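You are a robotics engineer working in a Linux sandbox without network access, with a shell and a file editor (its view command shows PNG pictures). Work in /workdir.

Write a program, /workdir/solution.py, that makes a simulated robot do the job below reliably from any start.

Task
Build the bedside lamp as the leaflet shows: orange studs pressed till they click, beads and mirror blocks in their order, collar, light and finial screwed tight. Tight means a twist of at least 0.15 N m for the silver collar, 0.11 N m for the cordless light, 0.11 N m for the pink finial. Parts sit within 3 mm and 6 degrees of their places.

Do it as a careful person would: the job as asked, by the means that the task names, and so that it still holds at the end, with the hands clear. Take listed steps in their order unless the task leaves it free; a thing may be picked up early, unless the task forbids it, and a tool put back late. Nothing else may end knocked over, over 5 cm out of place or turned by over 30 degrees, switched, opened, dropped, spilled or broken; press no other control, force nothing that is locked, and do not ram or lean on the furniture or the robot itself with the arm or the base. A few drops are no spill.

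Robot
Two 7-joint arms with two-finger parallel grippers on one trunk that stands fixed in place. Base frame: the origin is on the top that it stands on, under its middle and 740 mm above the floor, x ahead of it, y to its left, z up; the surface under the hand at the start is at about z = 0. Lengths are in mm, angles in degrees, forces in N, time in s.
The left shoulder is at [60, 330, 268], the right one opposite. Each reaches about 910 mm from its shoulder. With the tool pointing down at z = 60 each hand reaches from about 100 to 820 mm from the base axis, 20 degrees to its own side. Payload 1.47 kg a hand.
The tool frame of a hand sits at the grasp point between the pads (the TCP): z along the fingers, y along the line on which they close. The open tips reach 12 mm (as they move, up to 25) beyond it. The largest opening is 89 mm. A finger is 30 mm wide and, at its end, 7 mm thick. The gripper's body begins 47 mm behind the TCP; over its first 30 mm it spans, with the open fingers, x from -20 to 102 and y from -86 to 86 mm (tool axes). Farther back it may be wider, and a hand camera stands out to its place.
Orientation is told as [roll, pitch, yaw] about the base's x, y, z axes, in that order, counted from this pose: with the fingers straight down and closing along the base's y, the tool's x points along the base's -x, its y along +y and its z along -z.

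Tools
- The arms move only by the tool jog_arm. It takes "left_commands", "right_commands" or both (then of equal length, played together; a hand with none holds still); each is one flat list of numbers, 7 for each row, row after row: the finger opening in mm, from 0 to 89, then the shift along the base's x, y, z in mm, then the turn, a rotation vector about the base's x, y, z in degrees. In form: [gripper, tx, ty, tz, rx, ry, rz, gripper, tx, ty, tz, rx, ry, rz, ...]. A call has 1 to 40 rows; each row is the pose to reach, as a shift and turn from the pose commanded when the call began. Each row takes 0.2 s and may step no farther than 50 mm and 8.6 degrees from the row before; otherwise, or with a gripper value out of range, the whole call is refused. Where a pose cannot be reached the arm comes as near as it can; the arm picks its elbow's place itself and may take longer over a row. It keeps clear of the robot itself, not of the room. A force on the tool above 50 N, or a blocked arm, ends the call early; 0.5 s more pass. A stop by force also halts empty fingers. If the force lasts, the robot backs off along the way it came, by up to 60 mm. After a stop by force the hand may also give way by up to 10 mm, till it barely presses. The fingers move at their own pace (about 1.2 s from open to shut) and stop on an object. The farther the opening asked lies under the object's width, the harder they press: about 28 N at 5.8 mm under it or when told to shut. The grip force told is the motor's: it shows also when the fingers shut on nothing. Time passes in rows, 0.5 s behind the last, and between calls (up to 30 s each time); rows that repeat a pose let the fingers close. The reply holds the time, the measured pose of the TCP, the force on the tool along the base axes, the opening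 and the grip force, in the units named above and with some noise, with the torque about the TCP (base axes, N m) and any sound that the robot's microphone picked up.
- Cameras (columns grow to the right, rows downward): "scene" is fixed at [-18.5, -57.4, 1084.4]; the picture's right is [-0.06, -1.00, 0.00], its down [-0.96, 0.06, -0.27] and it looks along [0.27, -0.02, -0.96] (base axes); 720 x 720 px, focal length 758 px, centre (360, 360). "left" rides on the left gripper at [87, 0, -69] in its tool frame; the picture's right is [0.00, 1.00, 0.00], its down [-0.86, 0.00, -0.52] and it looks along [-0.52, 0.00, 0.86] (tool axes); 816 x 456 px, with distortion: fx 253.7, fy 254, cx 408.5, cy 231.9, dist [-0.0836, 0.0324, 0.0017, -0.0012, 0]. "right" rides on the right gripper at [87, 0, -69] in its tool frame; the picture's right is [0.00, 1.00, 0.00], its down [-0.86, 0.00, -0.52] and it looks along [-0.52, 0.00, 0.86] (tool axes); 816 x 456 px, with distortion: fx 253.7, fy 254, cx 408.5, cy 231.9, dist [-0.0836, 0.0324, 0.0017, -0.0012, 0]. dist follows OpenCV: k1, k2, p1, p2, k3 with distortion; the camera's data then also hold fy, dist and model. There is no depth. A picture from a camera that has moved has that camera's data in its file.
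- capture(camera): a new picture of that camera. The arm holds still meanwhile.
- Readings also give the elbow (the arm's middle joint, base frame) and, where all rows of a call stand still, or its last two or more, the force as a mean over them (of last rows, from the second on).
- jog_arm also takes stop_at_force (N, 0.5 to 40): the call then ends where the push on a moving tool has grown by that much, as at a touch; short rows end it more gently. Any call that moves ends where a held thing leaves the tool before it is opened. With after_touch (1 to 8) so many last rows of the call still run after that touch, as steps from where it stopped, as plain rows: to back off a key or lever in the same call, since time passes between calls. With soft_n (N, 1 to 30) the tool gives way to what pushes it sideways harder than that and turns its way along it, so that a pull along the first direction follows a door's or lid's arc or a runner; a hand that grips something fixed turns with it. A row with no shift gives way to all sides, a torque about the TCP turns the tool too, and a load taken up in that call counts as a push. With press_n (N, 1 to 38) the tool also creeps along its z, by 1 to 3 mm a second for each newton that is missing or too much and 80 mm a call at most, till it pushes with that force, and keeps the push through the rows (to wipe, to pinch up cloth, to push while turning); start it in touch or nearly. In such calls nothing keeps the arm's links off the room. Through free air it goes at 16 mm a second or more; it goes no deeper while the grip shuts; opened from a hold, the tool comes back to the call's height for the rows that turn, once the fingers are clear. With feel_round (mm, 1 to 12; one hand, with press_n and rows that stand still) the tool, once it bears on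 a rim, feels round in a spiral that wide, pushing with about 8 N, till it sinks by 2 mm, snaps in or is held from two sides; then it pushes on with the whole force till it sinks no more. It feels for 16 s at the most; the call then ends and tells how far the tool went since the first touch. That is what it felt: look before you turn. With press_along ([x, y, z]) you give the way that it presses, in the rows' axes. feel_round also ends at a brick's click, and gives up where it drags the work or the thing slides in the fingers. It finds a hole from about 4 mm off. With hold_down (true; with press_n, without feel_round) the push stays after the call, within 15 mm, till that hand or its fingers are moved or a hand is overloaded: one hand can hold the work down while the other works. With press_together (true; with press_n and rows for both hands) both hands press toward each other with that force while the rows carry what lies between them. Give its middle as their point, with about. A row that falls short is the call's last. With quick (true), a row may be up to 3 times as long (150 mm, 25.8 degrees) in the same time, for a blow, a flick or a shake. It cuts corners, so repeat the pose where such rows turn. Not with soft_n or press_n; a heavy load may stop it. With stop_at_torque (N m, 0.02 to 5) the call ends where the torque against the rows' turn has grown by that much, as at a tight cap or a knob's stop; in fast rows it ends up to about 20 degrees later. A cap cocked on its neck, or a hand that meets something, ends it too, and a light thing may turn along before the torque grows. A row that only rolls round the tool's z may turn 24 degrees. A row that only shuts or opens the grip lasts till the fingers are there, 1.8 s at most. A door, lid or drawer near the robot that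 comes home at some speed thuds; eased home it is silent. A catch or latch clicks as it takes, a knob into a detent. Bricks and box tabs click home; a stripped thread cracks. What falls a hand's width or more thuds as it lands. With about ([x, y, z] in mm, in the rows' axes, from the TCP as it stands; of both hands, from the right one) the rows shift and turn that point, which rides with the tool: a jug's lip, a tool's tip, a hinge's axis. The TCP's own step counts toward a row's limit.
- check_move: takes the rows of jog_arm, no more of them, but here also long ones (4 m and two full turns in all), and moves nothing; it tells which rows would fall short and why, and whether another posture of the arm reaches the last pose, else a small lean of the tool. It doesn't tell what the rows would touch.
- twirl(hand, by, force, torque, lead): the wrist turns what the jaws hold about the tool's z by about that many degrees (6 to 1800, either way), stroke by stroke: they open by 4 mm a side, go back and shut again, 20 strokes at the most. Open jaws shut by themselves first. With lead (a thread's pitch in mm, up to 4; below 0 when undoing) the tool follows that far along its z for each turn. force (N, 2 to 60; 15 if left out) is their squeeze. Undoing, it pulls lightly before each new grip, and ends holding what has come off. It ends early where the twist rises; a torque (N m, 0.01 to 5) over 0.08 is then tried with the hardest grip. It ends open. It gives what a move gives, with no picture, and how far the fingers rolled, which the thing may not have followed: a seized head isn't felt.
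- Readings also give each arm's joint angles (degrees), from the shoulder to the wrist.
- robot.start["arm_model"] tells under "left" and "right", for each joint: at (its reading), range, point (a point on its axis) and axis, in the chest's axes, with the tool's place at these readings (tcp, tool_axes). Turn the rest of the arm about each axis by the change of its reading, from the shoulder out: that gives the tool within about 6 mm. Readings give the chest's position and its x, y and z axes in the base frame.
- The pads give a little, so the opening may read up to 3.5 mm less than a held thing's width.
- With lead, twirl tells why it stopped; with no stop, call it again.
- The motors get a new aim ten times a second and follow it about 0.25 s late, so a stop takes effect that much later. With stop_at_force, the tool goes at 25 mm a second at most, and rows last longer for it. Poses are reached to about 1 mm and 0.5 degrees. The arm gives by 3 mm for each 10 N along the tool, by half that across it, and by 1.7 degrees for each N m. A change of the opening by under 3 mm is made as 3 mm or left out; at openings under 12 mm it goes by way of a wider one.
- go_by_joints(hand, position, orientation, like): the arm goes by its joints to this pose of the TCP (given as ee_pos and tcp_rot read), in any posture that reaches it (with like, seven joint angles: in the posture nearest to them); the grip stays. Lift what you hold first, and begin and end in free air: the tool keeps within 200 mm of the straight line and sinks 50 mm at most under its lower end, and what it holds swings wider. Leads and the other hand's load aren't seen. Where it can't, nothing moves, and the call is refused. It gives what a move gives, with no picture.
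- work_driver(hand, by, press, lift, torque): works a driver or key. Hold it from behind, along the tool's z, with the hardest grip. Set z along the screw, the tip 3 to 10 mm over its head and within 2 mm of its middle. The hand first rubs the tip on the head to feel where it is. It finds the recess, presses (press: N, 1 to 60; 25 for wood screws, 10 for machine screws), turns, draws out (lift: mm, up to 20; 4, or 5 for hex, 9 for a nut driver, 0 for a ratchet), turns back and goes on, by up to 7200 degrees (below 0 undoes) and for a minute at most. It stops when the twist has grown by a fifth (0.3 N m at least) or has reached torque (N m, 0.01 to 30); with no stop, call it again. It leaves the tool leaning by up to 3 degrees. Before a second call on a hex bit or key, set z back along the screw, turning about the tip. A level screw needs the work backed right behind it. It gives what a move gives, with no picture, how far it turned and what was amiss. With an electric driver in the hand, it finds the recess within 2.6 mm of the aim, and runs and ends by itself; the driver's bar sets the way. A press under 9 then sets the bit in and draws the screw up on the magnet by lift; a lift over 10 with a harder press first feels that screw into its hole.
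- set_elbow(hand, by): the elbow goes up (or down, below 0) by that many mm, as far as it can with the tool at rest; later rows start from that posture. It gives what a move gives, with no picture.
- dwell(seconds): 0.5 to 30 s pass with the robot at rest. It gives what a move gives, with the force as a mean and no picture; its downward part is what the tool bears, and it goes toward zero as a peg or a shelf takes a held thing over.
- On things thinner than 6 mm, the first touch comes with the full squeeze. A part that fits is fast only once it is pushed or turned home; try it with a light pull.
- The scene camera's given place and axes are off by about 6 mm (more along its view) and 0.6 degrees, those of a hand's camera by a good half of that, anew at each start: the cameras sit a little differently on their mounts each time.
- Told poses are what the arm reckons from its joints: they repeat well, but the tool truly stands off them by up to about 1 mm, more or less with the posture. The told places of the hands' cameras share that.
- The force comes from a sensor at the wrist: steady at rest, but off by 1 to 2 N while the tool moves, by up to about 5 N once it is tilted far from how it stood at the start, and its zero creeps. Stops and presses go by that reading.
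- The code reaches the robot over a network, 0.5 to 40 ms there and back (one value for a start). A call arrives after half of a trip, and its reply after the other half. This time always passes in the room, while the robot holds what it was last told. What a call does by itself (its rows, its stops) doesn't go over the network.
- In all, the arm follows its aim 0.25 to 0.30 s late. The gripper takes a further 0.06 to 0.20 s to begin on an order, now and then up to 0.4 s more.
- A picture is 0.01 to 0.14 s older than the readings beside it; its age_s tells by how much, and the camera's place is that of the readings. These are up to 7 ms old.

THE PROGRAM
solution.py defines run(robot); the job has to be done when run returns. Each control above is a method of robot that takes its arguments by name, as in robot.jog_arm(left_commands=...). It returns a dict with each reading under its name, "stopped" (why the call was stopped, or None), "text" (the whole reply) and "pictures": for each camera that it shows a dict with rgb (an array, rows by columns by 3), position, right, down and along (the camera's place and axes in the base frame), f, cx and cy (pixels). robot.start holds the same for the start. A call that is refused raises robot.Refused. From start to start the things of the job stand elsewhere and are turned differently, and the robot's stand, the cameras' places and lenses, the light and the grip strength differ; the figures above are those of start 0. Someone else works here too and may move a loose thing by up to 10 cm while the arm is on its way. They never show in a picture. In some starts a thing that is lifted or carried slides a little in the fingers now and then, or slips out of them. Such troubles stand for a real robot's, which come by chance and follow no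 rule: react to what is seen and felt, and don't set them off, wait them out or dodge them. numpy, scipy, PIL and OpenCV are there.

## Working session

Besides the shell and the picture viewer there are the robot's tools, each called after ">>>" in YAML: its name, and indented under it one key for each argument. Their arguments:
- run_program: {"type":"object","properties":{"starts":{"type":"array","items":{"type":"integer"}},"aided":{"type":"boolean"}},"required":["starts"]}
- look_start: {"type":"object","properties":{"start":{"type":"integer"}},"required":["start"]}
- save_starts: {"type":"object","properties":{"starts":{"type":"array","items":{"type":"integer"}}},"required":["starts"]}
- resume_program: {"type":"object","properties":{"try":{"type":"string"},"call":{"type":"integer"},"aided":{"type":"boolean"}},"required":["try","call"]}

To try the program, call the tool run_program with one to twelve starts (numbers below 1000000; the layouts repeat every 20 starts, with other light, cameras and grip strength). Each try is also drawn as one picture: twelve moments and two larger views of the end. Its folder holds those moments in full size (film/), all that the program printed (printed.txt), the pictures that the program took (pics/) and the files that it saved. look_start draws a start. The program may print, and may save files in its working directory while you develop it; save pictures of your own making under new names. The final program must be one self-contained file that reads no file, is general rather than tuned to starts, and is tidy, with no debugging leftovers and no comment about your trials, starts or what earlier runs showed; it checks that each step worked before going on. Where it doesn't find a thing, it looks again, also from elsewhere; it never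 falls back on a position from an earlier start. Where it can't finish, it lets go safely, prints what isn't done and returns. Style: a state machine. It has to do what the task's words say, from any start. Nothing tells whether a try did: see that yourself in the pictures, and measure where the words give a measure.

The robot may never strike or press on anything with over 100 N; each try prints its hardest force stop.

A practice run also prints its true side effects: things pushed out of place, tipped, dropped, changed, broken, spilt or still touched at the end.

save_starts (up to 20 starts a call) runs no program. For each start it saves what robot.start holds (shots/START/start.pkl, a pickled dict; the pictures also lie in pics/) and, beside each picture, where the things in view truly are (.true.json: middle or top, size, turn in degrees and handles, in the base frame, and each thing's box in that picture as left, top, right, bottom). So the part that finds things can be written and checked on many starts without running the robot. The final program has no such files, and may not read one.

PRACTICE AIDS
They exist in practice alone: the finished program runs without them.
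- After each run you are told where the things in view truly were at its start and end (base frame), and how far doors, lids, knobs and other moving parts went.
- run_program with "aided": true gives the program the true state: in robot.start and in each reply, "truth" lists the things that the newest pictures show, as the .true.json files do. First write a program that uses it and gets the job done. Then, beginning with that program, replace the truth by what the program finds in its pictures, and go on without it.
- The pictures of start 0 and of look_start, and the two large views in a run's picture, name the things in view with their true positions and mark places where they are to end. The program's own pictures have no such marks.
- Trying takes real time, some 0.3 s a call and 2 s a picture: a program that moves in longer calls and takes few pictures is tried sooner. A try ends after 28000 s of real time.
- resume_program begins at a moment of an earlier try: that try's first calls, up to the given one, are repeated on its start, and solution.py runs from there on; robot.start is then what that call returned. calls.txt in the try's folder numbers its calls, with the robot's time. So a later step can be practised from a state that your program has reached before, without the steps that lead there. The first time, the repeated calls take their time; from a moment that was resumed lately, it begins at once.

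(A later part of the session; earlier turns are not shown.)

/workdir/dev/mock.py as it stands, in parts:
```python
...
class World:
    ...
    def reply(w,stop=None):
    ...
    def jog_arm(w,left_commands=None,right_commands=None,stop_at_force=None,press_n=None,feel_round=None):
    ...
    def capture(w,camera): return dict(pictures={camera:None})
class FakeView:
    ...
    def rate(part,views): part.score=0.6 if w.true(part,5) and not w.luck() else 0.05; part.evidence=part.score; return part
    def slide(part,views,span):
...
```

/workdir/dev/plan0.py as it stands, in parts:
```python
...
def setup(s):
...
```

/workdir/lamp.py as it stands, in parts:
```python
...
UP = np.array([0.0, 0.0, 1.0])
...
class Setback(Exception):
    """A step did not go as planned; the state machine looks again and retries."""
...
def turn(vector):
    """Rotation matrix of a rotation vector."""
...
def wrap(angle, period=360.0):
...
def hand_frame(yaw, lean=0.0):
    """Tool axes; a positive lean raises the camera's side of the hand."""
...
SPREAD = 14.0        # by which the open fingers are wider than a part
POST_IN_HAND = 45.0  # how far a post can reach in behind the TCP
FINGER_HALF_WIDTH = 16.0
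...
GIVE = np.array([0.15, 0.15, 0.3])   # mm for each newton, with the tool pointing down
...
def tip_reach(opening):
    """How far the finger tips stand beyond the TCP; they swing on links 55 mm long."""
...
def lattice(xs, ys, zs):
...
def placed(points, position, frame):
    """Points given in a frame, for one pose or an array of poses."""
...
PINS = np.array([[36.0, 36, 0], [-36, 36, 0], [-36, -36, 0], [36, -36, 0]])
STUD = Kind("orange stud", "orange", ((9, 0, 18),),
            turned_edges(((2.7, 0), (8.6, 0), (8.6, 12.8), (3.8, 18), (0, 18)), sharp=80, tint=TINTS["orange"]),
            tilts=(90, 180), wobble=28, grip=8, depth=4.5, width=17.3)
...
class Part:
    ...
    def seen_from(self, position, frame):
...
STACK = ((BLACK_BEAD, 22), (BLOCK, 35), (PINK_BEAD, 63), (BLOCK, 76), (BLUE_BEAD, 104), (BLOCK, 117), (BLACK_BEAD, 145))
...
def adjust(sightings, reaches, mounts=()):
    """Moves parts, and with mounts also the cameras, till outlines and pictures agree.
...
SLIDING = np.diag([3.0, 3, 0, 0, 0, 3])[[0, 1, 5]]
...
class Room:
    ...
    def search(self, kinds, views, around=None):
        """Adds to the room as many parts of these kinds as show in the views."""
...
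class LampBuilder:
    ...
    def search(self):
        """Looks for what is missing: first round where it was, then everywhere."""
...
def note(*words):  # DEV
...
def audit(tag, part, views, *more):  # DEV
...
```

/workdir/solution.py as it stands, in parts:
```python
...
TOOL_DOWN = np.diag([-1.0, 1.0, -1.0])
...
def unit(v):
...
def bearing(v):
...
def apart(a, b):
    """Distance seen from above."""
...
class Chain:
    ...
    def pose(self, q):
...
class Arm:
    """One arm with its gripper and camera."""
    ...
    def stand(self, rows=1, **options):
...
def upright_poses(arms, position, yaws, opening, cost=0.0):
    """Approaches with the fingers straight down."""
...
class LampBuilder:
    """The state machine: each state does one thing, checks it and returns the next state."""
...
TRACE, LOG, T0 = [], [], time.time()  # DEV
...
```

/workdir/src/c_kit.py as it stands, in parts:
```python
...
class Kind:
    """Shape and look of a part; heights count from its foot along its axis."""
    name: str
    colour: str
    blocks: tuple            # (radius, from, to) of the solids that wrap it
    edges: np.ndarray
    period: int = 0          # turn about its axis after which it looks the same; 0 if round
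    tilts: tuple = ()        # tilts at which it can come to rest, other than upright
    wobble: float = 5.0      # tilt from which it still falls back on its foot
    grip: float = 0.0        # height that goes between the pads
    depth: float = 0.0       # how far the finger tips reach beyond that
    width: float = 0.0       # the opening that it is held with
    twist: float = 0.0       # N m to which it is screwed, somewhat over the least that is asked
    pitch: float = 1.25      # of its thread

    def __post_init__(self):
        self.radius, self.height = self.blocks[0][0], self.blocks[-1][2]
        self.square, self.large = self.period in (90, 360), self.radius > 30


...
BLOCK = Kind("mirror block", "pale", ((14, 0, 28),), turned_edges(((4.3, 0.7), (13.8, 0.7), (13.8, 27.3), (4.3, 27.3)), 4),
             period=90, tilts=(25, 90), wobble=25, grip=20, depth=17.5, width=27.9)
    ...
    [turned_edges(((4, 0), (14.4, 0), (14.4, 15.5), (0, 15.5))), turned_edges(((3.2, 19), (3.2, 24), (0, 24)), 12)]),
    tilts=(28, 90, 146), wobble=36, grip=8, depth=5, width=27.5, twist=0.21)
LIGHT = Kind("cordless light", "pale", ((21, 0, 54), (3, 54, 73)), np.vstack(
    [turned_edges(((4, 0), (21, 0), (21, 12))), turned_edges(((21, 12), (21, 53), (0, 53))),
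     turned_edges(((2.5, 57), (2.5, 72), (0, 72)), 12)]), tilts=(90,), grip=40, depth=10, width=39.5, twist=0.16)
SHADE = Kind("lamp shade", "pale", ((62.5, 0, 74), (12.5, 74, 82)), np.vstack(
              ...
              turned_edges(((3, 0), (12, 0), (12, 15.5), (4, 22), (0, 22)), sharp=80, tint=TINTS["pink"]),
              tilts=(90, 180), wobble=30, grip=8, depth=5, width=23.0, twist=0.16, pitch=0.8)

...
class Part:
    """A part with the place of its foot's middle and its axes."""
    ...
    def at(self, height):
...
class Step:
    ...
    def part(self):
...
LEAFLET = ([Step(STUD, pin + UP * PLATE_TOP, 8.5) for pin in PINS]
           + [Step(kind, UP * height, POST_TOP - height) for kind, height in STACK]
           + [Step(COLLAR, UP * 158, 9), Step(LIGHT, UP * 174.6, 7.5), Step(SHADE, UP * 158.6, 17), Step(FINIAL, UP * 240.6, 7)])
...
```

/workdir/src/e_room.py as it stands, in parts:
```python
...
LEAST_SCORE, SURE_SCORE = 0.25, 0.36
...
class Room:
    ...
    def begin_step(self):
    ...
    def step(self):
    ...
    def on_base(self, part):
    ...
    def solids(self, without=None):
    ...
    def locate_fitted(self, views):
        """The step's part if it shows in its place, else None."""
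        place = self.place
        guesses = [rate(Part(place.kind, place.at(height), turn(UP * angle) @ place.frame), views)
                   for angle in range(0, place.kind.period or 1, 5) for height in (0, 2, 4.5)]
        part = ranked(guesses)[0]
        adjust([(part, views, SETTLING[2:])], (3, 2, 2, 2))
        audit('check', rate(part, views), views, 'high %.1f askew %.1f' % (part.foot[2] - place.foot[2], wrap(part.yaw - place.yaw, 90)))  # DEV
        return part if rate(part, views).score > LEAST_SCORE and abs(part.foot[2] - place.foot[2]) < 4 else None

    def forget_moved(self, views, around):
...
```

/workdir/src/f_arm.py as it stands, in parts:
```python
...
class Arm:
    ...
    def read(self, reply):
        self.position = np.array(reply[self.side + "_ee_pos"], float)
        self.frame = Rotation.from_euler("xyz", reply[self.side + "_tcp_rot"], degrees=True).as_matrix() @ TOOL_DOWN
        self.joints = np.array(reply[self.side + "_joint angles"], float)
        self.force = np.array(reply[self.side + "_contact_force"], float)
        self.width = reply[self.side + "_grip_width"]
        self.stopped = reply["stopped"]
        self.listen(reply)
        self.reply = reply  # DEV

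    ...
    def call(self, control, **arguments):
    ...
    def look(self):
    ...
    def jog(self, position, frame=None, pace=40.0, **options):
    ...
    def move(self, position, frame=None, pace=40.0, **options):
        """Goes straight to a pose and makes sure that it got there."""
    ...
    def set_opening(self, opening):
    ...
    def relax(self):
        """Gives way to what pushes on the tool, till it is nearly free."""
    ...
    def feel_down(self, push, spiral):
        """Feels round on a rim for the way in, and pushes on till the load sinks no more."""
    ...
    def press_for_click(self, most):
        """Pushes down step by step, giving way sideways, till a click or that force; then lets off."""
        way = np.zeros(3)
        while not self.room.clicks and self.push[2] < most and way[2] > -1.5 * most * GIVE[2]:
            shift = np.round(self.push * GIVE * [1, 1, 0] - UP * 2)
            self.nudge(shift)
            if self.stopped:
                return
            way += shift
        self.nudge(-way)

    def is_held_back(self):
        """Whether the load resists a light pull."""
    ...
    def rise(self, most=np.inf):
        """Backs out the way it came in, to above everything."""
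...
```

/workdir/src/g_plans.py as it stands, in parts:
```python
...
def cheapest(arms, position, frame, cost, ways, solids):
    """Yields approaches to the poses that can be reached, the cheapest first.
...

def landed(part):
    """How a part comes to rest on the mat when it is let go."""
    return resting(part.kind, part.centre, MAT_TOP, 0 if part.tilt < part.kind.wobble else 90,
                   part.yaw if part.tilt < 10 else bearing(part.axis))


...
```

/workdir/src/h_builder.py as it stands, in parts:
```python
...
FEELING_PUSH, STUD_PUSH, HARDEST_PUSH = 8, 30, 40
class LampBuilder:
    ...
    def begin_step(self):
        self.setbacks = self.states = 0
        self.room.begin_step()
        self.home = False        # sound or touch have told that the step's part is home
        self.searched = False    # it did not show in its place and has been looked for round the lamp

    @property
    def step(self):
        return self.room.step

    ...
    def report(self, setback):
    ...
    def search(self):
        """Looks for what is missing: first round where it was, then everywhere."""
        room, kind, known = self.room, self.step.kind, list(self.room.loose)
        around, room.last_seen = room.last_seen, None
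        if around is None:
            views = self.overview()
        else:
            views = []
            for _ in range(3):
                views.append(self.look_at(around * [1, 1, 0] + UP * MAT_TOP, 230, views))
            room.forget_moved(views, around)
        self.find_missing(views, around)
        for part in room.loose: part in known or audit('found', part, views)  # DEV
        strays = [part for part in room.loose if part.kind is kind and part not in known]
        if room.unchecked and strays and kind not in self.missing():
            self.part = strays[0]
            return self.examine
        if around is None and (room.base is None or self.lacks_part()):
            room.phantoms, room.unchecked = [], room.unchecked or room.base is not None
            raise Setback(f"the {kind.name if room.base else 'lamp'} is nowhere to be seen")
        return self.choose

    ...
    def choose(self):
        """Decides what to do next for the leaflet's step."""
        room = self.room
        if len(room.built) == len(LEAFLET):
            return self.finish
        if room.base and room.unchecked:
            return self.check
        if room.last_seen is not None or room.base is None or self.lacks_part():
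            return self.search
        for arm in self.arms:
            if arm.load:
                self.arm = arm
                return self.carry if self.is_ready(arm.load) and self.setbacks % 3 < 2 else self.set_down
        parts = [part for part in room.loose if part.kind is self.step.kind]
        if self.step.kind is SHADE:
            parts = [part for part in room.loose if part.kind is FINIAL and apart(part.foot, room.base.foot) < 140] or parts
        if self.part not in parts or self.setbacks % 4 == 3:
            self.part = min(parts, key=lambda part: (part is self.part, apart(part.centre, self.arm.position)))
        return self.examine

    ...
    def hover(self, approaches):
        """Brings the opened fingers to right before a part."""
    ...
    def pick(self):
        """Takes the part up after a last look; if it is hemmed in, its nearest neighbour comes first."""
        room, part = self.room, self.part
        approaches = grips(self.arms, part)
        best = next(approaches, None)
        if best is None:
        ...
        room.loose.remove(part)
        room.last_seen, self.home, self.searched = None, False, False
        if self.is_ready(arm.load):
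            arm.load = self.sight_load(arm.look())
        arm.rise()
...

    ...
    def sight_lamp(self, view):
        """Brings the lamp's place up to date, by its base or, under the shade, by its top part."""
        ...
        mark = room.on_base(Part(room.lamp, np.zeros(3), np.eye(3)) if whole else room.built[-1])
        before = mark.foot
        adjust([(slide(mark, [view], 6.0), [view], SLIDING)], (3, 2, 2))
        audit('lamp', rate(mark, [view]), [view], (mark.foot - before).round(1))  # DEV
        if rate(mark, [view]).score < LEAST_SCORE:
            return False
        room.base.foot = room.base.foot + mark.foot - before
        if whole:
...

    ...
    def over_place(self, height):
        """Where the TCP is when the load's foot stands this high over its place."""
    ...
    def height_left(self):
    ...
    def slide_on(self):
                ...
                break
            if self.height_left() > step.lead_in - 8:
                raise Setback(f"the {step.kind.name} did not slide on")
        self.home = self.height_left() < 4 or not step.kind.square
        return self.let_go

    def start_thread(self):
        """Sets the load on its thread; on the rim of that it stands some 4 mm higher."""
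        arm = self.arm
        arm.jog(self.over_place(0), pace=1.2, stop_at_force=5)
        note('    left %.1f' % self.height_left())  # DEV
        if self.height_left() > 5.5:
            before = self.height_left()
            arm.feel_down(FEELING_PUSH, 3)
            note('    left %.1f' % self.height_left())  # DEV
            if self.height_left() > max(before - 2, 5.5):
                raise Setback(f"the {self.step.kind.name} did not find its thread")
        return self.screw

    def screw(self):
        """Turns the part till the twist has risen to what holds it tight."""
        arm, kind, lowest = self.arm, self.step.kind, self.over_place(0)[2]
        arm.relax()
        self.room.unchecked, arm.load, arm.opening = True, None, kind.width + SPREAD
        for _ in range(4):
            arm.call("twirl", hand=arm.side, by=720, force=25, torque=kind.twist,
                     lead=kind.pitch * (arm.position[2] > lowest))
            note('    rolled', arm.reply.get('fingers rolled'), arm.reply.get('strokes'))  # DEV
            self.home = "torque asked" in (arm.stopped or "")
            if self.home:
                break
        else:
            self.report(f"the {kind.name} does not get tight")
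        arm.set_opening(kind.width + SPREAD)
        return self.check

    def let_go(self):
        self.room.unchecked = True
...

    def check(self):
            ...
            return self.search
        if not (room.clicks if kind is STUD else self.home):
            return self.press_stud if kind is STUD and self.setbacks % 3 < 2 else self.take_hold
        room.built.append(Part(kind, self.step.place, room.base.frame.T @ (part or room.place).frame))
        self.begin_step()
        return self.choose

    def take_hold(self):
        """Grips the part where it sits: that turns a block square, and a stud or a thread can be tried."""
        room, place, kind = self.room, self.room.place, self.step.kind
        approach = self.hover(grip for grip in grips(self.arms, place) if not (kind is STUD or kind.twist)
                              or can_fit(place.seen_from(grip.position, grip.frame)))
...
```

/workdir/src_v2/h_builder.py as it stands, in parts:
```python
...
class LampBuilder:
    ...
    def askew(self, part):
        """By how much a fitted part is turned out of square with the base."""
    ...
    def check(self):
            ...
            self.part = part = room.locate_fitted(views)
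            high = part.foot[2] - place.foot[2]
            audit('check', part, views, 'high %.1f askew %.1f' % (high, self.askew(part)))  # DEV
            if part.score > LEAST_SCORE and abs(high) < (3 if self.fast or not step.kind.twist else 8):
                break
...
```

```bash
cd /workdir; cp -r src src_v3; python3 - <<'EOF'
import re
def sub(f, a, b, n=1):
    s=open(f).read(); assert s.count(a)>=1, (f,a); 
    if n==1: assert s.count(a)==1, (f,a,s.count(a))
    open(f,'w').write(s.replace(a,b))
K='src/c_kit.py'
sub(K,'''    pitch: float = 1.25      # of its thread
''','''    pitch: float = 1.25      # of its thread
    travel: float = 0.0      # from where the thread catches to the seat
''')
sub(K,'width=27.5, twist=0.21)','width=27.5, twist=0.21, travel=3.7)')
sub(K,'width=39.5, twist=0.16)','width=39.5, twist=0.16, travel=3.7)')
sub(K,'wobble=30, grip=8, depth=5, width=23.0, twist=0.16, pitch=0.8)','wobble=30, grip=9.5, depth=5, width=23.0, twist=0.16, pitch=1.0, travel=5.9)')

R='src/e_room.py'
sub(R,'''for height in (0, 2, 4.5)]''','''for height in (0, 2, 4.5, place.kind.travel)]''')
sub(R,'''        return part if rate(part, views).score > LEAST_SCORE and abs(part.foot[2] - place.foot[2]) < 4 else None
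''','''        high = part.foot[2] - place.foot[2]
        return part if rate(part, views).score > LEAST_SCORE and -4 < high < 4 + place.kind.travel else None
''')

A='src/f_arm.py'
sub(A,'way[2] > -1.5 * most * GIVE[2]','way[2] > -3 * most * GIVE[2]')
sub(A,'''        self.stopped = reply["stopped"]
''','''        self.stopped, self.rolled = reply["stopped"], reply.get("fingers rolled", 0.0)
''')

G='src/g_plans.py'
sub(G,'''def landed(part):''','''def squarings(arms, block, turned):
    """Approaches that take a block on the post by its faces, with the finger tips passing between its beads."""
    bulge, half, margin = 8.7, BLOCK.height / 2 + 1.5, 4.0
    poses = []
    for yaw, lean in product(range(0, 360, 90), (-50, -40, -30, 50, 60, 70)):
        frame = hand_frame(block.yaw + turned + yaw, lean)
        sine, cosine = abs(np.sin(np.radians(lean))), np.cos(np.radians(lean))
        ahead = half * cosine - bulge * sine - margin - tip_reach(BLOCK.width)
        over = half * sine - bulge * cosine - margin - FINGER_HALF_WIDTH
        poses.append((block.centre + frame @ [over * np.sign(lean), 0, ahead], frame, abs(lean + 40) / 40))
    position, frame, cost = (np.array(column) for column in zip(*poses))
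    ways = [(BLOCK.width + SPREAD, 0.8, 0), (BLOCK.width + SPREAD, 0, 1)]
    return cheapest(arms, position, frame, cost, ways, arms[0].room.solids())


def landed(part):''')

H='src/h_builder.py'
sub(H,'''        self.searched = False    # it did not show in its place and has been looked for round the lamp
''','''        self.searched = False    # it did not show in its place and has been looked for round the lamp
        self.thread_left = 0.0   # how far it has yet to be screwed
        self.askew = []          # blocks that a fall may have turned
        self.turned = 0          # against the base, of the hand that squares the first of them
''')
sub(H,'''            return self.search
        for arm in self.arms:
            if arm.load:''','''            return self.search
        if self.askew and self.setbacks < 6:
            return self.square
        for arm in self.arms:
            if arm.load:''')
sub(H,'''        room.last_seen, self.home, self.searched = None, False, False
''','''        room.last_seen, self.home, self.searched, self.thread_left = None, False, False, part.kind.travel
''')
sub(H,'''        before = mark.foot
        adjust([(slide(mark, [view], 6.0), [view], SLIDING)], (3, 2, 2))
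        audit('lamp', rate(mark, [view]), [view], (mark.foot - before).round(1))  # DEV
        if rate(mark, [view]).score < LEAST_SCORE:
            return False
''','''        before, fits = mark.foot, []
        for angle in (0, 8, -8, 16, -16) if whole else (0,):
            if all(fit.score < SURE_SCORE for fit in fits):
                fits.append(slide(Part(mark.kind, before, turn(UP * angle) @ mark.frame), [view], 6.0))
                adjust([(fits[-1], [view], SLIDING)], (3, 2, 2))
                rate(fits[-1], [view])
        mark = max(fits, key=lambda fit: fit.score)
        audit('lamp', mark, [view], (mark.foot - before).round(1), len(fits))  # DEV
        if mark.score < LEAST_SCORE + 0.03 * (mark is not fits[0]):
            return False
''')
sub(H,'''        for _ in range(3):
            arm.jog(self.over_place(lowest), pace=1.5, stop_at_force=4)
            if self.height_left() > lowest + 4:
                arm.feel_down(FEELING_PUSH, 4)
''','''        for _ in range(4):
            arm.jog(self.over_place(lowest), pace=1.5, stop_at_force=4)
            touch = self.height_left()
            if touch > lowest + 4:
                arm.feel_down(FEELING_PUSH, 4)
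''')
sub(H,'''            if self.height_left() > step.lead_in - 8:
                raise Setback(f"the {step.kind.name} did not slide on")
        self.home = self.height_left() < 4 or not step.kind.square
        return self.let_go
''','''            if self.height_left() > max(touch - 3, step.lead_in - 8):
                raise Setback(f"the {step.kind.name} did not slide on")
        self.home = True
        return self.let_go
''')
s=open(H).read()
a=s.index('    def start_thread(self):'); b=s.index('    def let_go(self):')
s=s[:a]+'''    def start_thread(self):
        """Sets the load on its thread; once that has caught, the load stands low and resists a pull."""
        arm, kind = self.arm, self.step.kind
        arm.jog(self.over_place(0), pace=1.2, stop_at_force=5)
        note('    left %.1f' % self.height_left())  # DEV
        if self.height_left() > kind.travel + 0.9:
            arm.feel_down(FEELING_PUSH, 3)
            note('    left %.1f' % self.height_left())  # DEV
            if self.height_left() > kind.travel + 0.9 and not arm.is_held_back():
                raise Setback(f"the {kind.name} did not find its thread")
        return self.screw

    def screw(self):
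        """Turns the part down its thread till the twist has risen to what holds it tight."""
        arm, kind, lowest = self.arm, self.step.kind, self.over_place(0)[2]
        arm.relax()
        self.room.unchecked, arm.load, arm.opening = True, None, kind.width + SPREAD
        for _ in range(5):
            arm.call("twirl", hand=arm.side, by=720, force=25, torque=kind.twist,
                     lead=kind.pitch * float(arm.position[2] > lowest))
            note('    rolled', arm.reply.get('fingers rolled'), arm.reply.get('strokes'))  # DEV
            self.thread_left -= kind.pitch * arm.rolled / 360
            if "torque asked" in (arm.stopped or ""):
                self.home, self.thread_left = self.thread_left < 0.7, 0.0
                break
        if not self.home:
            self.report(f"the {kind.name} may not be tight yet")
        arm.set_opening(kind.width + SPREAD)
        return self.check

'''+s[b:]
open(H,'w').write(s)
sub(H,'''        room.built.append(Part(kind, self.step.place, room.base.frame.T @ (part or room.place).frame))
        self.begin_step()
        return self.choose
''','''        fell = self.step.lead_in > POST_IN_HAND + kind.height
        room.built.append(Part(kind, self.step.place, room.base.frame.T @ (part or room.place).frame))
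        self.begin_step()
        if kind is BLOCK and fell:
            self.askew = [step.part for step in LEAFLET[:len(room.built)] if step.kind is BLOCK]
        return self.choose

    def square(self):
        """Shuts the fingers on a block to turn it square; one that is far off is met halfway and led back."""
        approach = self.hover(squarings(self.arms, self.room.on_base(self.askew[0]), self.turned))
        arm = self.arm
        arm.move(approach.position, approach.frame, stop_at_force=10)
        arm.set_opening(0)
        width = arm.width
        note('    square', self.turned, width)  # DEV
        arm.set_opening(approach.opening)
        arm.rise()
        self.sight_lamp(arm.look())  # DEV
        if abs(width - BLOCK.width) > 1.5:
            self.turned = -30 if self.turned > 0 else 30
            raise Setback("a mirror block stands far askew")
        if not self.turned:
            self.askew.pop(0)
        self.turned -= 15 * np.sign(self.turned)
        return self.choose
''')
sub(H,'''        """Grips the part where it sits: that turns a block square, and a stud or a thread can be tried."""
        room, place, kind = self.room, self.room.place, self.step.kind
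''','''        """Grips the part where it should sit, to feel that it is there and to try its snap or its thread."""
        room, place, kind = self.room, self.room.place, self.step.kind
        place.foot = place.at(kind.travel)
''')
EOF
grep -n "square" dev/mock.py dev/plan0.py | head; cat dev/plan0.py; cat build.py
```

```text
import sys; sys.path.insert(0,'/workdir')
from data import *
import json,time
import os; FLIP=int(os.environ.get('FLIP',0))
class Fake:
    def __init__(s,st): s.start=st
def setup(s):
    st=pickle.load(open(f'/workdir/shots/{s}/start.pkl','rb')); b=LampBuilder(Fake(st)); room=b.room
    things=json.load(open(f'/workdir/shots/{s}/pics/000_scene.true.json'))['things']
    for t in things:
        if t['name'] not in KINDS: continue
        k=KINDS[t['name']]; c=np.array(t['centre'],float)
        if k is BASE: room.base=Part(k,np.array([c[0],c[1],10.]),upright_frame(UP,t['yaw'])); continue
        ang=t['yaw']+FLIP if not 5<t['tilt']<60 else 180
        p=resting(k,c,t['foot_top_z'][0],t['tilt'] if t['tilt']>3 else 0,ang); room.loose.append(p)
    lo,hi=pickle.load(open('/workdir/dev/mats.pkl','rb'))[s]
    if lo[0]==120: lo,hi={5:((191,-388),(511,478)),6:((142,-500),(462,366)),13:((142,-388),(462,478))}.get(s,((191,-520),(511,440)))
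    room.mat=Solid.box((*lo,-10),(*hi,10))
    return b
def way(arm,found,tag,out):
    if not found: return
    arm.other.joints=arm.other.home; arm.width=50
    n=[]
    def go(q): arm.joints=q; n.append(1)
    arm.go_by_joints=go; arm.rise=lambda:None
    if not hasattr(arm,'started'): arm.joints=arm.home; arm.started=1
    try: arm.travel(found[0].entry)
    except Setback: out.append('   NOWAY %s %s %s'%(tag,arm.joints.round(),found[0].entry.round())); arm.joints=found[0].entry
    STAGES.append(len(n))
STAGES=[]
if __name__=='__main__':
  for s in map(int,sys.argv[1:]):
    b=setup(s); room=b.room; out=[]; t0=time.time()
    for step in LEAFLET:
        part=next((p for p in room.loose if p.kind is step.kind),None); line=''
        if not part: room.built.append(step.part); continue
        for n in range(4):
            v=next(viewpoints([b.arms[int(part.foot[1]<0)]],part.centre if part.kind is not SHADE else part.at(79),100,[],room.solids(part),part),None)
            if not v: line+=' NOVIEW'
            g=list(islice(grips(b.arms,part),6))
            if not g: line+=' NOGRIP %s T%d'%(part.foot.round(),part.tilt); room.loose.remove(part); arm=None; break
            way(g[0].arm,g,'grip',out); a=g[0]; arm=a.arm; arm.load=part.seen_from(a.position,a.frame); room.loose.remove(part)
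            lean=np.degrees(np.arcsin(a.frame[2,0]))
            if a.cost>7 and (a.cost>15 or part.tilt>5): line+=' [%s T%d %s lean%d x%.0f op%d c%.0f n%d]'%(part.foot[:2].round().astype(int),part.tilt,arm.side[0],lean,arm.load.at(part.kind.grip)[0],a.opening-part.kind.width,a.cost,len(g))
            if can_fit(arm.load): break
            d=list(islice(set_downs(arm),1))
            if not d: line+=' NODOWN'; arm.load=arm=None; break
            way(arm,d,'down',out); q=arm.load.moved(d[0].position,d[0].frame); arm.load=None
            if line: line+=' down(lean%d tilt%d fall%.0f c%.0f)'%(np.degrees(np.arcsin(d[0].frame[2,0])),q.tilt,q.bottom-10,d[0].cost)
            part=landed(q); room.loose.append(part)
        if arm and arm.load:
            f=list(fittings(arm)); way(arm,f,'fit',out); arm.load=None
            if not f or f[0].cost>5: line+=' FIT n%d c%.0f'%(len(f),f[0].cost if f else 0)
        room.built.append(Part(step.kind,step.place,np.eye(3))); room.loose=[p for p in room.loose if step.kind is not SHADE or apart(p.foot,room.base.foot)>140]
        if line: out.append('   '+step.kind.name.split()[-1]+line)
    print(s,room.base.foot,round(time.time()-t0),np.bincount(STAGES)); print('\n'.join(out),flush=True)
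import sys,glob
final='final' in sys.argv
extra=[a for a in sys.argv[1:] if a.endswith('.py')]
files=sorted(glob.glob('/workdir/src/*.py'))
out=''.join(open(f).read() for f in files)
if final: out=''.join(l for l in out.splitlines(True) if not l.rstrip().endswith('# DEV')).rstrip()+'\n'
open('/workdir/lamp.py','w').write(out) if not final else None
for f in extra: out+='\n'+open(f).read()
if 'lib' not in sys.argv: open('/workdir/solution.py','w').write(out)
print(out.count('\n'),'lines')
```

```bash
cd /workdir; python3 - <<'EOF'
def sub(f, a, b):
    s=open(f).read(); assert s.count(a)==1, (f,a,s.count(a))
    open(f,'w').write(s.replace(a,b))
H='src/h_builder.py'
sub(H,"        self.sight_lamp(arm.look())  # DEV\n","        arm.look()  # DEV\n")
sub(H,'''        if not (room.clicks if kind is STUD else self.home):
''','''        self.part = part or room.place
        if not (room.clicks if kind is STUD else self.home):
''')
sub(H,'''        fell = self.step.lead_in > POST_IN_HAND + kind.height
        room.built.append(Part(kind, self.step.place, room.base.frame.T @ (part or room.place).frame))
        self.begin_step()
        if kind is BLOCK and fell:
''','''        disturbed = self.step.lead_in > POST_IN_HAND + kind.height or abs(wrap(self.part.yaw - room.base.yaw, 90)) > 4
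        room.built.append(Part(kind, self.step.place, room.base.frame.T @ self.part.frame))
        self.begin_step()
        if kind is BLOCK and disturbed:
''')
sub(H,'''        room, place, kind = self.room, self.room.place, self.step.kind
        place.foot = place.at(kind.travel)
''','''        room, kind = self.room, self.step.kind
        place = Part(kind, room.place.at(kind.travel), self.part.frame)
''')
EOF
python3 build.py lib
cat > dev/sq0.py <<'EOF'
import sys; sys.path.insert(0,'/workdir/dev')
from plan0 import *
for s in map(int,sys.argv[1:]):
    b=setup(s); room=b.room; line=''
    for n,step in enumerate(LEAFLET[:10]):
        part=next((p for p in room.loose if p.kind is step.kind),None)
        if part: room.loose.remove(part)
        room.built.append(step.part)
        if step.kind is BLOCK and n in (5,7):
            for k in (5,7)[:1+(n==7)]:
                block=room.on_base(LEAFLET[k].part)
                for turned in (0,15,30,-30,-15) if k==5 and n==7 else (0,):
                    f=list(squarings(b.arms,block,turned))
                    if not f: line+=' NONE(%d,%d,%d)'%(n,k,turned); continue
                    a=f[0]; line+=' %d/%d/%d:n%d L%.0f c%.0f'%(n,k,turned,len(f),np.degrees(np.arcsin(a.frame[2,0])),a.cost)
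    print(s,room.base.foot[:2].round(),line,flush=True)
    if s==0:
        for a in f[:40:4]:
            tip=tip_reach(28); pts=np.vstack([lattice(np.linspace(-14,14,29),[14,-14],np.linspace(tip-12,tip,13)),lattice(np.linspace(-16,16,33),[14,-14],np.linspace(tip-48,tip-12,37))])
            P=placed(pts,a.position,a.frame); loc=(P-block.centre)@block.frame
            d=np.hypot(loc[:,0],loc[:,1]); inb=(d<16.5)
            cov=loc[(np.abs(loc[:,2])<14)]; 
            print('lean %.0f'%np.degrees(np.arcsin(a.frame[2,0])),'z range inside bead radius',loc[inb,2].min().round(1),loc[inb,2].max().round(1),'nearest',np.sqrt(d.min()**2-14**2).round(1),'lowest',loc[:,2].min().round(1))
EOF
export OMP_NUM_THREADS=1 OPENBLAS_NUM_THREADS=1; (python3 dev/sq0.py 0 1 2 3 4 5 6 7 8 9 > /tmp/a.txt 2>&1 &  python3 dev/sq0.py 10 11 12 13 14 15 16 17 18 19 > /tmp/b.txt 2>&1; wait); cat /tmp/a.txt /tmp/b.txt
```

```text
1868 lines
0 [392. -53.]  NONE(5,5,0) NONE(7,5,0) 7/5/15:n35 L-40 c2 7/5/30:n66 L-40 c2 7/5/-30:n58 L-40 c2 7/5/-15:n24 L-40 c2 7/7/0:n51 L-40 c2
lean -40 z range inside bead radius -9.9 9.3 nearest 0.6 lowest -21.5
lean -50 z range inside bead radius -9.3 9.9 nearest 0.4 lowest -20.8
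lean -30 z range inside bead radius -10.8 6.7 nearest 2.5 lowest -21.3
lean -30 z range inside bead radius -10.8 6.7 nearest 2.5 lowest -21.3
lean -50 z range inside bead radius -9.3 9.9 nearest 0.4 lowest -20.8
lean -50 z range inside bead radius -9.3 9.9 nearest 0.4 lowest -20.8
lean -30 z range inside bead radius -10.8 6.7 nearest 2.5 lowest -21.3
lean -30 z range inside bead radius -10.8 6.7 nearest 2.5 lowest -21.3
lean 50 z range inside bead radius -9.3 9.9 nearest 0.4 lowest -20.8
lean 50 z range inside bead radius -9.3 9.9 nearest 0.4 lowest -20.8
1 [366.  56.]  NONE(5,5,0) NONE(7,5,0) 7/5/15:n41 L-40 c2 7/5/30:n43 L-40 c2 7/5/-30:n37 L-40 c2 7/5/-15:n36 L-40 c2 7/7/0:n70 L-40 c1
2 [395. -30.]  NONE(5,5,0) NONE(7,5,0) 7/5/15:n39 L-40 c2 7/5/30:n55 L-40 c2 7/5/-30:n50 L-40 c2 7/5/-15:n26 L-40 c2 7/7/0:n60 L-40 c1
3 [393.  17.]  NONE(5,5,0) NONE(7,5,0) 7/5/15:n29 L-40 c2 7/5/30:n36 L-40 c2 7/5/-30:n57 L-40 c2 7/5/-15:n39 L-40 c2 7/7/0:n72 L-40 c2
4 [317. -78.]  NONE(5,5,0) NONE(7,5,0) 7/5/15:n45 L-40 c2 7/5/30:n55 L-40 c2 7/5/-30:n38 L-40 c2 7/5/-15:n31 L-40 c2 7/7/0:n70 L-40 c1
5 [323.  43.]  NONE(5,5,0) NONE(7,5,0) 7/5/15:n42 L-40 c2 7/5/30:n51 L-40 c2 7/5/-30:n55 L-40 c2 7/5/-15:n45 L-40 c2 7/7/0:n76 L-40 c1
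6 [ 265. -105.]  NONE(5,5,0) NONE(7,5,0) 7/5/15:n27 L-40 c1 7/5/30:n36 L-40 c2 7/5/-30:n42 L-40 c2 7/5/-15:n32 L-40 c1 7/7/0:n71 L-40 c1
7 [378.  78.]  NONE(5,5,0) NONE(7,5,0) 7/5/15:n22 L-40 c2 7/5/30:n46 L-40 c2 7/5/-30:n62 L-40 c2 7/5/-15:n42 L-40 c2 7/7/0:n56 L-40 c1
8 [409. -20.]  NONE(5,5,0) NONE(7,5,0) 7/5/15:n32 L-40 c2 7/5/30:n62 L-40 c2 7/5/-30:n61 L-40 c2 7/5/-15:n30 L-40 c2 7/7/0:n48 L-40 c2
9 [310. -77.]  NONE(5,5,0) NONE(7,5,0) 7/5/15:n42 L-40 c2 7/5/30:n41 L-40 c2 7/5/-30:n47 L-40 c2 7/5/-15:n38 L-40 c2 7/7/0:n76 L-40 c1
10 [269.  36.]  NONE(5,5,0) NONE(7,5,0) 7/5/15:n39 L-40 c2 7/5/30:n53 L-40 c2 7/5/-30:n51 L-40 c2 7/5/-15:n32 L-40 c2 7/7/0:n68 L-40 c1
11 [314.  32.]  NONE(5,5,0) NONE(7,5,0) 7/5/15:n44 L-40 c2 7/5/30:n60 L-40 c2 7/5/-30:n49 L-40 c2 7/5/-15:n46 L-40 c2 7/7/0:n76 L-40 c1
12 [440. 137.]  NONE(5,5,0) NONE(7,5,0) 7/5/15:n35 L-40 c2 7/5/30:n51 L-40 c2 7/5/-30:n45 L-40 c2 7/5/-15:n31 L-40 c2 7/7/0:n61 L-40 c1
13 [315.  91.]  NONE(5,5,0) NONE(7,5,0) 7/5/15:n28 L-40 c2 7/5/30:n37 L-40 c2 7/5/-30:n67 L-40 c2 7/5/-15:n37 L-40 c2 7/7/0:n53 L-40 c1
14 [423.  99.]  NONE(5,5,0) NONE(7,5,0) 7/5/15:n32 L-40 c2 7/5/30:n55 L-40 c2 7/5/-30:n43 L-40 c2 7/5/-15:n26 L-40 c2 7/7/0:n51 L-40 c2
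15 [ 428. -118.]  NONE(5,5,0) NONE(7,5,0) 7/5/15:n32 L-40 c2 7/5/30:n54 L-40 c2 7/5/-30:n38 L-40 c2 7/5/-15:n19 L-40 c3 7/7/0:n46 L-40 c2
16 [398. 130.]  NONE(5,5,0) NONE(7,5,0) 7/5/15:n38 L-40 c2 7/5/30:n39 L-40 c2 7/5/-30:n55 L-40 c2 7/5/-15:n35 L-40 c2 7/7/0:n65 L-40 c1
17 [438.  51.]  NONE(5,5,0) NONE(7,5,0) 7/5/15:n32 L-40 c2 7/5/30:n32 L-40 c2 7/5/-30:n52 L-40 c2 7/5/-15:n34 L-40 c2 7/7/0:n62 L-40 c2
18 [354. -92.]  NONE(5,5,0) NONE(7,5,0) 7/5/15:n28 L-40 c2 7/5/30:n40 L-40 c2 7/5/-30:n60 L-40 c2 7/5/-15:n43 L-40 c2 7/7/0:n70 L-40 c1
19 [357.  93.]  NONE(5,5,0) NONE(7,5,0) 7/5/15:n43 L-40 c2 7/5/30:n61 L-40 c2 7/5/-30:n40 L-40 c2 7/5/-15:n32 L-40 c2 7/7/0:n68 L-40 c1
```

```bash
cd /workdir; python3 - <<'EOF'
def sub(f, a, b):
    s=open(f).read(); assert s.count(a)==1, (f,a,s.count(a))
    open(f,'w').write(s.replace(a,b))
def between(f,a,b,new):
    s=open(f).read(); i=s.index(a); j=s.index(b,i); open(f,'w').write(s[:i]+new+s[j:])
G='src/g_plans.py'
between(G,'def squarings(','def landed(','''def squarings(arms, block, turned):
    """Approaches that take a block on the post by its faces, with the finger tips passing between its beads."""
    bulge, half, margin = 8.7, BLOCK.height / 2 + 1.5, 3.0
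    poses = []
    for yaw, lean, short in product(range(0, 360, 90), (-50, -40, -30, 50, 60), (1, 4, 6, 8, 10)):
        frame = hand_frame(block.yaw + turned + yaw, lean)
        sine, cosine = abs(np.sin(np.radians(lean))), np.cos(np.radians(lean))
        ahead = half * cosine - bulge * sine - margin - short - tip_reach(BLOCK.width)
        over = half * sine - bulge * cosine - margin - FINGER_HALF_WIDTH
        poses.append((block.centre + frame @ [over * np.sign(lean), 0, ahead], frame, abs(lean + 40) / 40 + short * sine))
    position, frame, cost = (np.array(column) for column in zip(*poses))
    ways = [(BLOCK.width + SPREAD, 0.8, 0), (BLOCK.width + SPREAD, 0, 1)]
    return cheapest(arms, position, frame, cost, ways, arms[0].room.solids())


''')
H='src/h_builder.py'
sub(H,'''        self.askew = []          # blocks that a fall may have turned
        self.turned = 0          # against the base, of the hand that squares the first of them
''','''        self.to_square = []      # blocks, each with the turn that it is to get and whether that is the first try
''')
sub(H,'''        if self.askew and self.setbacks < 6:''','''        if self.to_square and self.setbacks < 7:''')
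between(H,'        disturbed = self.step.lead_in','    def take_hold','''        room.built.append(Part(kind, self.step.place, room.base.frame.T @ self.part.frame))
        self.begin_step()
        if len(room.built) == len(PINS) + len(STACK):
            self.to_square = [(step.part, 0, True) for step in LEAFLET if step.kind is BLOCK]
        return self.choose

    def square(self):
        """Shuts the fingers on a block to turn it square with the base, before the collar clamps it."""
        block, turned, first = self.to_square[0]
        approach = self.hover(squarings(self.arms, self.room.on_base(block), turned))
        arm = self.arm
        arm.move(approach.position, approach.frame, stop_at_force=10)
        arm.set_opening(0)
        jammed = abs(arm.width - BLOCK.width) > 1.0
        note('    square', turned, arm.width, self.room.on_base(block).seen_from(approach.position, approach.frame).centre)  # DEV
        self.to_square.pop(0)
        if jammed and first:
            self.report("a mirror block stands far askew")
            self.to_square[:0] = [(block, turned, False) for turned in (45, 30, 15, 0)]
        arm.set_opening(approach.opening)
        arm.rise()
        self.sight_lamp(arm.look())
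        return self.choose

''')
s=open('dev/sq0.py').read()
s='''import sys; sys.path.insert(0,'/workdir/dev')
from plan0 import *
def cover(a,block,w=28):
    tip=tip_reach(w); pts=np.vstack([lattice(np.linspace(-14,14,29),[w/2,-w/2,w/2+7,-w/2-7],np.linspace(tip-12,tip,13)),lattice(np.linspace(-15,15,31),[w/2,-w/2,w/2+14,-w/2-14,w/2+7,-w/2-7,w/2+10,-w/2-10],np.linspace(tip-48,tip-12,37))])
    return placed(pts,a.position,a.frame)
for s in map(int,sys.argv[1:]):
    b=setup(s); room=b.room; line=''
    for n,step in enumerate(LEAFLET[:11]):
        part=next((p for p in room.loose if p.kind is step.kind),None)
        if part: room.loose.remove(part)
        room.built.append(step.part)
    for k in (5,7,9):
        block=room.on_base(LEAFLET[k].part)
        for turned in (0,15,30,45) if k==5 else (0,):
            f=list(islice(squarings(b.arms,block,turned),30))
            if not f: line+=' NONE(%d,%d)'%(k,turned); continue
            a=f[0]; loc=cover(a,block)-block.centre; d=np.hypot(loc[:,0],loc[:,1]).min()
            P=cover(a,block,42); g=99
            for st in LEAFLET[:4]:
                q=P-room.on_base(st.part).foot; r=np.hypot(q[:,0],q[:,1]); z=q[:,2]
                g=min(g,np.maximum(np.maximum(r-8.6,z-18),(r-8.6)*.735+(z-12.8)*.678).min())
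            line+=' %d/%d:n%d L%.0f x%.1f g%.1f'%(k,turned,len(f),np.degrees(np.arcsin(a.frame[2,0])),np.sqrt(max(d*d-196,0)),g)
    print(s,line,flush=True)
'''
open('dev/sq0.py','w').write(s)
EOF
python3 build.py lib; export OMP_NUM_THREADS=1 OPENBLAS_NUM_THREADS=1; (python3 dev/sq0.py 0 1 2 3 4 5 6 7 8 9 > /tmp/a.txt 2>&1 &  python3 dev/sq0.py 10 11 12 13 14 15 16 17 18 19 > /tmp/b.txt 2>&1; wait); cat /tmp/a.txt /tmp/b.txt; for s in runs/018_start*; do awk '/STATE take_hold [57] /{p=1} /STATE let_go/{if(p)print w; p=0} {if(match($0,/ w [0-9.]+/)) w=substr($0,RSTART+3,RLENGTH-3)}' $s/trace.txt; done | tr '\n' ' '
```

```text
1865 lines
0  5/0:n8 L-40 x3.1 g1.4 5/15:n30 L-40 x0.2 g3.2 5/30:n30 L-40 x0.2 g10.6 5/45:n30 L-40 x0.2 g15.7 7/0:n30 L-40 x0.2 g30.0 9/0:n30 L-30 x1.6 g71.2
1  5/0:n11 L-40 x3.1 g1.4 5/15:n30 L-40 x0.2 g3.2 5/30:n30 L-40 x0.2 g10.6 5/45:n30 L-40 x0.2 g15.7 7/0:n30 L-40 x0.2 g30.0 9/0:n30 L-40 x0.2 g71.0
2  5/0:n9 L-40 x3.1 g1.4 5/15:n30 L-40 x0.2 g3.2 5/30:n30 L-40 x0.2 g10.6 5/45:n30 L-40 x0.2 g15.7 7/0:n30 L-40 x0.2 g30.0 9/0:n30 L-30 x1.6 g71.2
3  5/0:n13 L-40 x3.1 g1.4 5/15:n30 L-40 x0.2 g3.2 5/30:n30 L-40 x0.2 g10.6 5/45:n30 L-40 x0.2 g15.7 7/0:n30 L-40 x0.2 g30.0 9/0:n30 L-40 x0.2 g71.0
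4  5/0:n13 L-40 x3.1 g1.4 5/15:n30 L-40 x0.2 g3.2 5/30:n30 L-40 x0.2 g10.6 5/45:n30 L-40 x0.2 g15.7 7/0:n30 L-40 x0.2 g30.0 9/0:n30 L-40 x0.2 g71.0
5  5/0:n14 L-40 x3.1 g1.4 5/15:n30 L-40 x0.2 g3.2 5/30:n30 L-40 x0.2 g10.6 5/45:n30 L-40 x0.2 g15.7 7/0:n30 L-40 x0.2 g30.0 9/0:n30 L-40 x0.2 g71.0
6  5/0:n12 L-40 x3.1 g1.4 5/15:n30 L-40 x0.2 g3.2 5/30:n30 L-40 x0.2 g10.6 5/45:n30 L-40 x0.2 g15.7 7/0:n30 L-40 x0.2 g30.0 9/0:n30 L-40 x0.2 g71.0
7  5/0:n11 L-40 x3.1 g1.4 5/15:n30 L-40 x0.2 g3.2 5/30:n30 L-40 x0.2 g10.6 5/45:n30 L-40 x0.2 g15.7 7/0:n30 L-40 x0.2 g30.0 9/0:n30 L-30 x1.6 g71.2
8  5/0:n8 L-40 x3.1 g1.4 5/15:n30 L-40 x0.2 g3.2 5/30:n30 L-40 x0.2 g10.6 5/45:n30 L-40 x0.2 g15.7 7/0:n30 L-40 x0.2 g30.0 9/0:n30 L-40 x0.2 g71.0
9  5/0:n15 L-40 x3.1 g1.4 5/15:n30 L-40 x0.2 g3.2 5/30:n30 L-40 x0.2 g10.6 5/45:n30 L-40 x0.2 g15.7 7/0:n30 L-40 x0.2 g30.0 9/0:n30 L-40 x0.2 g71.0
10  5/0:n12 L-40 x3.1 g1.4 5/15:n30 L-40 x0.2 g3.2 5/30:n30 L-40 x0.2 g10.6 5/45:n30 L-40 x0.2 g15.7 7/0:n30 L-40 x0.2 g30.0 9/0:n30 L-40 x0.2 g71.0
11  5/0:n15 L-40 x3.1 g1.4 5/15:n30 L-40 x0.2 g3.2 5/30:n30 L-40 x0.2 g10.6 5/45:n30 L-40 x0.2 g15.7 7/0:n30 L-40 x0.2 g30.0 9/0:n30 L-40 x0.2 g71.0
12  5/0:n11 L-40 x3.1 g1.4 5/15:n30 L-40 x0.2 g3.2 5/30:n30 L-40 x0.2 g10.6 5/45:n30 L-40 x0.2 g15.7 7/0:n30 L-40 x0.2 g30.0 9/0:n30 L-40 x0.2 g71.0
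13  5/0:n11 L-40 x3.1 g1.4 5/15:n30 L-40 x0.2 g3.2 5/30:n30 L-40 x0.2 g10.6 5/45:n30 L-40 x0.2 g15.7 7/0:n30 L-40 x0.2 g30.0 9/0:n30 L-40 x0.2 g71.0
14  5/0:n7 L-40 x3.1 g1.4 5/15:n30 L-40 x0.2 g3.2 5/30:n30 L-40 x0.2 g10.6 5/45:n30 L-40 x0.2 g15.7 7/0:n30 L-40 x0.2 g30.0 9/0:n30 L-30 x1.6 g71.2
15  5/0:n5 L-40 x3.1 g1.4 5/15:n30 L-40 x0.2 g3.2 5/30:n30 L-40 x0.2 g10.6 5/45:n30 L-40 x0.2 g15.7 7/0:n30 L-40 x0.2 g30.0 9/0:n30 L-30 x1.6 g71.2
16  5/0:n12 L-40 x3.1 g1.4 5/15:n30 L-40 x0.2 g3.2 5/30:n30 L-40 x0.2 g10.6 5/45:n30 L-40 x0.2 g15.7 7/0:n30 L-40 x0.2 g30.0 9/0:n30 L-40 x0.2 g71.0
17  5/0:n10 L-40 x3.1 g1.4 5/15:n30 L-40 x0.2 g3.2 5/30:n30 L-40 x0.2 g10.6 5/45:n30 L-40 x0.2 g15.7 7/0:n30 L-40 x0.2 g30.0 9/0:n30 L-30 x1.6 g71.2
18  5/0:n10 L-40 x3.1 g1.4 5/15:n30 L-40 x0.2 g3.2 5/30:n30 L-40 x0.2 g10.6 5/45:n30 L-40 x0.2 g15.7 7/0:n30 L-40 x0.2 g30.0 9/0:n30 L-40 x0.2 g71.0
19  5/0:n12 L-40 x3.1 g1.4 5/15:n30 L-40 x0.2 g3.2 5/30:n30 L-40 x0.2 g10.6 5/45:n30 L-40 x0.2 g15.7 7/0:n30 L-40 x0.2 g30.0 9/0:n30 L-40 x0.2 g71.0
28.4 28.0 28.0 28.0 28.1 28.1 28.1 28.1 27.9 27.9 28.1 28.1 28.0 28.0 28.0 28.0 27.9 27.9 28.1 28.1 27.9 28.3 28.0 28.0 
```

```bash
cd /workdir; sed -i 's/(1, 4, 6, 8, 10)):/(1, 6, 8, 10)):/' src/g_plans.py; grep -l "left the tool\|slipped" runs/*/trace.txt; grep -B4 "left the tool" runs/01[56]*/trace.txt | grep -v "^--" | sed -E 's/runs.//; s/.trace.txt//' | cut -c1-150 | head -40; for r in runs/01[568]*; do n=$(grep -c "STATE carry\|STATE set_down" $r/trace.txt); sl=$(grep "in hand" $r/trace.txt | python3 -c "
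import sys,re
o=[]
for l in sys.stdin:
    m=re.search(r'#(\d+) ([a-z ]+) score.*true \[([^\]]*)\]',l)
    if m:
        v=[float(x) for x in m.group(3).split()]
        if len(v)==3 and abs(v[2])>1.9: o.append('%s:%s:%.0f'%(m.group(1),m.group(2).split()[-1],v[2]))
print(*o)"); echo "${r#runs/} n=$n $sl"; done
```

```text
runs/018_start45/trace.txt
runs/018_start58/trace.txt
015_start0 n=8 
015_start11 n=7 
015_start7 n=23 
016_start20 n=8 
016_start21 n=3 
016_start22 n=6 
016_start23 n=4 
016_start27 n=12 55:stud:-2 242:light:2
016_start30 n=15 
016_start31 n=7 
016_start32 n=12 
016_start33 n=4 
016_start34 n=15 119:light:2
016_start37 n=3 
016_start38 n=11 
018_start42 n=21 124:light:2
018_start43 n=21 
018_start44 n=16 
018_start45 n=20 70:block:4 71:block:4 134:shade:3 135:shade:3 136:shade:3
018_start46 n=23 
018_start49 n=19 
018_start50 n=23 137:light:2
018_start51 n=21 48:stud:-3 49:stud:-2 62:block:3
018_start53 n=20 
018_start56 n=19 
018_start58 n=25 108:collar:4
018_start59 n=19 
```

```bash
cd /workdir; cat > dev/cap.py <<'EOF'
import os
START=int(os.getcwd().split('start')[-1]) if 'start' in os.getcwd() else 0
MOST_SETBACKS=10
_choose=LampBuilder.choose
def choose(self):
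    if time.time()-T0>CAP and len(self.room.built)<15: print('TIME CAP'); return self.give_up
    return _choose(self)
LampBuilder.choose=choose
CAP=8500
DROPS=dict({62:{1:'b',4:'b',5:'a',11:'c',13:'a'},63:{2:'c',7:'c',12:'a',14:'c'},64:{6:'c',10:'b',12:'c',13:'b'},65:{0:'a',8:'a',9:'b',11:'b',14:'b'}}.get(START,{}))
SPIN={61:{5:40},68:{7:-32},72:{5:20}}.get(START,{})
_fittings=fittings
def fittings(arm):
    n=len(arm.room.built)
    if n in SPIN:
        load,place=arm.load,arm.room.place
        yaws=place.yaw+SPIN[n]-bearing(TOOL_DOWN@load.frame[:,0])+np.arange(0,360,90)
        return upright_poses([arm],[place.at(arm.room.step.lead_in)-hand_frame(y)@load.foot for y in yaws],yaws,load.kind.width+SPREAD)
    return _fittings(arm)
def drop(arm,shift):
    note('DROP',arm.load.kind.name,arm.position,shift)
    rows=np.array([[arm.load.kind.width+10 if i<3 else 0,*(shift*min(i+1,4)/4),0,0,0] for i in range(9)])
    arm.robot.jog_arm(**{arm.side+'_commands':rows.ravel().tolist()}); arm.stand(); arm.stand()
    t=arm.robot.capture(camera='scene')
    arm.stand()
_travel=Arm.travel
def travel(self,goal):
    how=DROPS.pop(len(self.room.built),None) if self.load and self.load.kind is self.room.step.kind and apart(self.chain.pose(goal)[0],self.room.place.foot)<12 else None
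    if how=='a': self.rise(); drop(self,np.zeros(3))
    if how=='b':
        self.rise(); way=(self.chain.pose(goal)[0]-self.position)*[1,1,0]; drop(self,unit(way)*min(120,np.linalg.norm(way)/2))
    _travel(self,goal)
    if how=='c': drop(self,np.zeros(3))
Arm.travel=travel
EOF
python3 build.py dev/cap.py; python3 -c "import ast;ast.parse(open('solution.py').read())"; sed -n 1,200p dev/mock.py | grep -n "twirl\|def \|class " | head -40
```

```text
1900 lines
6:class Refused(Exception): pass
7:class World:
9:    def __init__(w,s,p):
15:    def luck(w,f=1): return w.r.random()<w.p*f
16:    def things(w):
18:    def true(w,part,within):
21:    def reply(w,stop=None):
26:    def goto(w,a,p,f):
29:    def seat(w,part):
34:    def drop(w,a,slip=False):
39:    def jog_arm(w,left_commands=None,right_commands=None,stop_at_force=None,press_n=None,feel_round=None):
69:    def go_by_joints(w,hand,position,orientation,like):
81:    def twirl(w,hand,by,force,torque,lead):
87:    def check_move(w,**k): return dict(text='no' if w.luck() else 'every row is in reach')
88:    def capture(w,camera): return dict(pictures={camera:None})
89:class FakeView:
90:    def __init__(v,pic,mount,fingers,opening): v.fingers=fingers; v.position=fingers.foot+fingers.frame@LENS; v.number=0; v.truth=[]
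91:    def cover(v,p): pass
92:    def shows(v,p): return True
93:def install(w):
94:    def rate(part,views): part.score=0.6 if w.true(part,5) and not w.luck() else 0.05; part.evidence=part.score; return part
95:    def slide(part,views,span):
99:    def locate(room,kind,spot,views):
102:    def spots(room,kind,views): return [t.centre for t in w.parts+[w.base] if t.kind.name==kind.name and room.is_vacant(t.centre,0)]
103:    def fitted(room,views): return room.place if rate(room.place,views).score>.3 and not w.luck(6) else None
```

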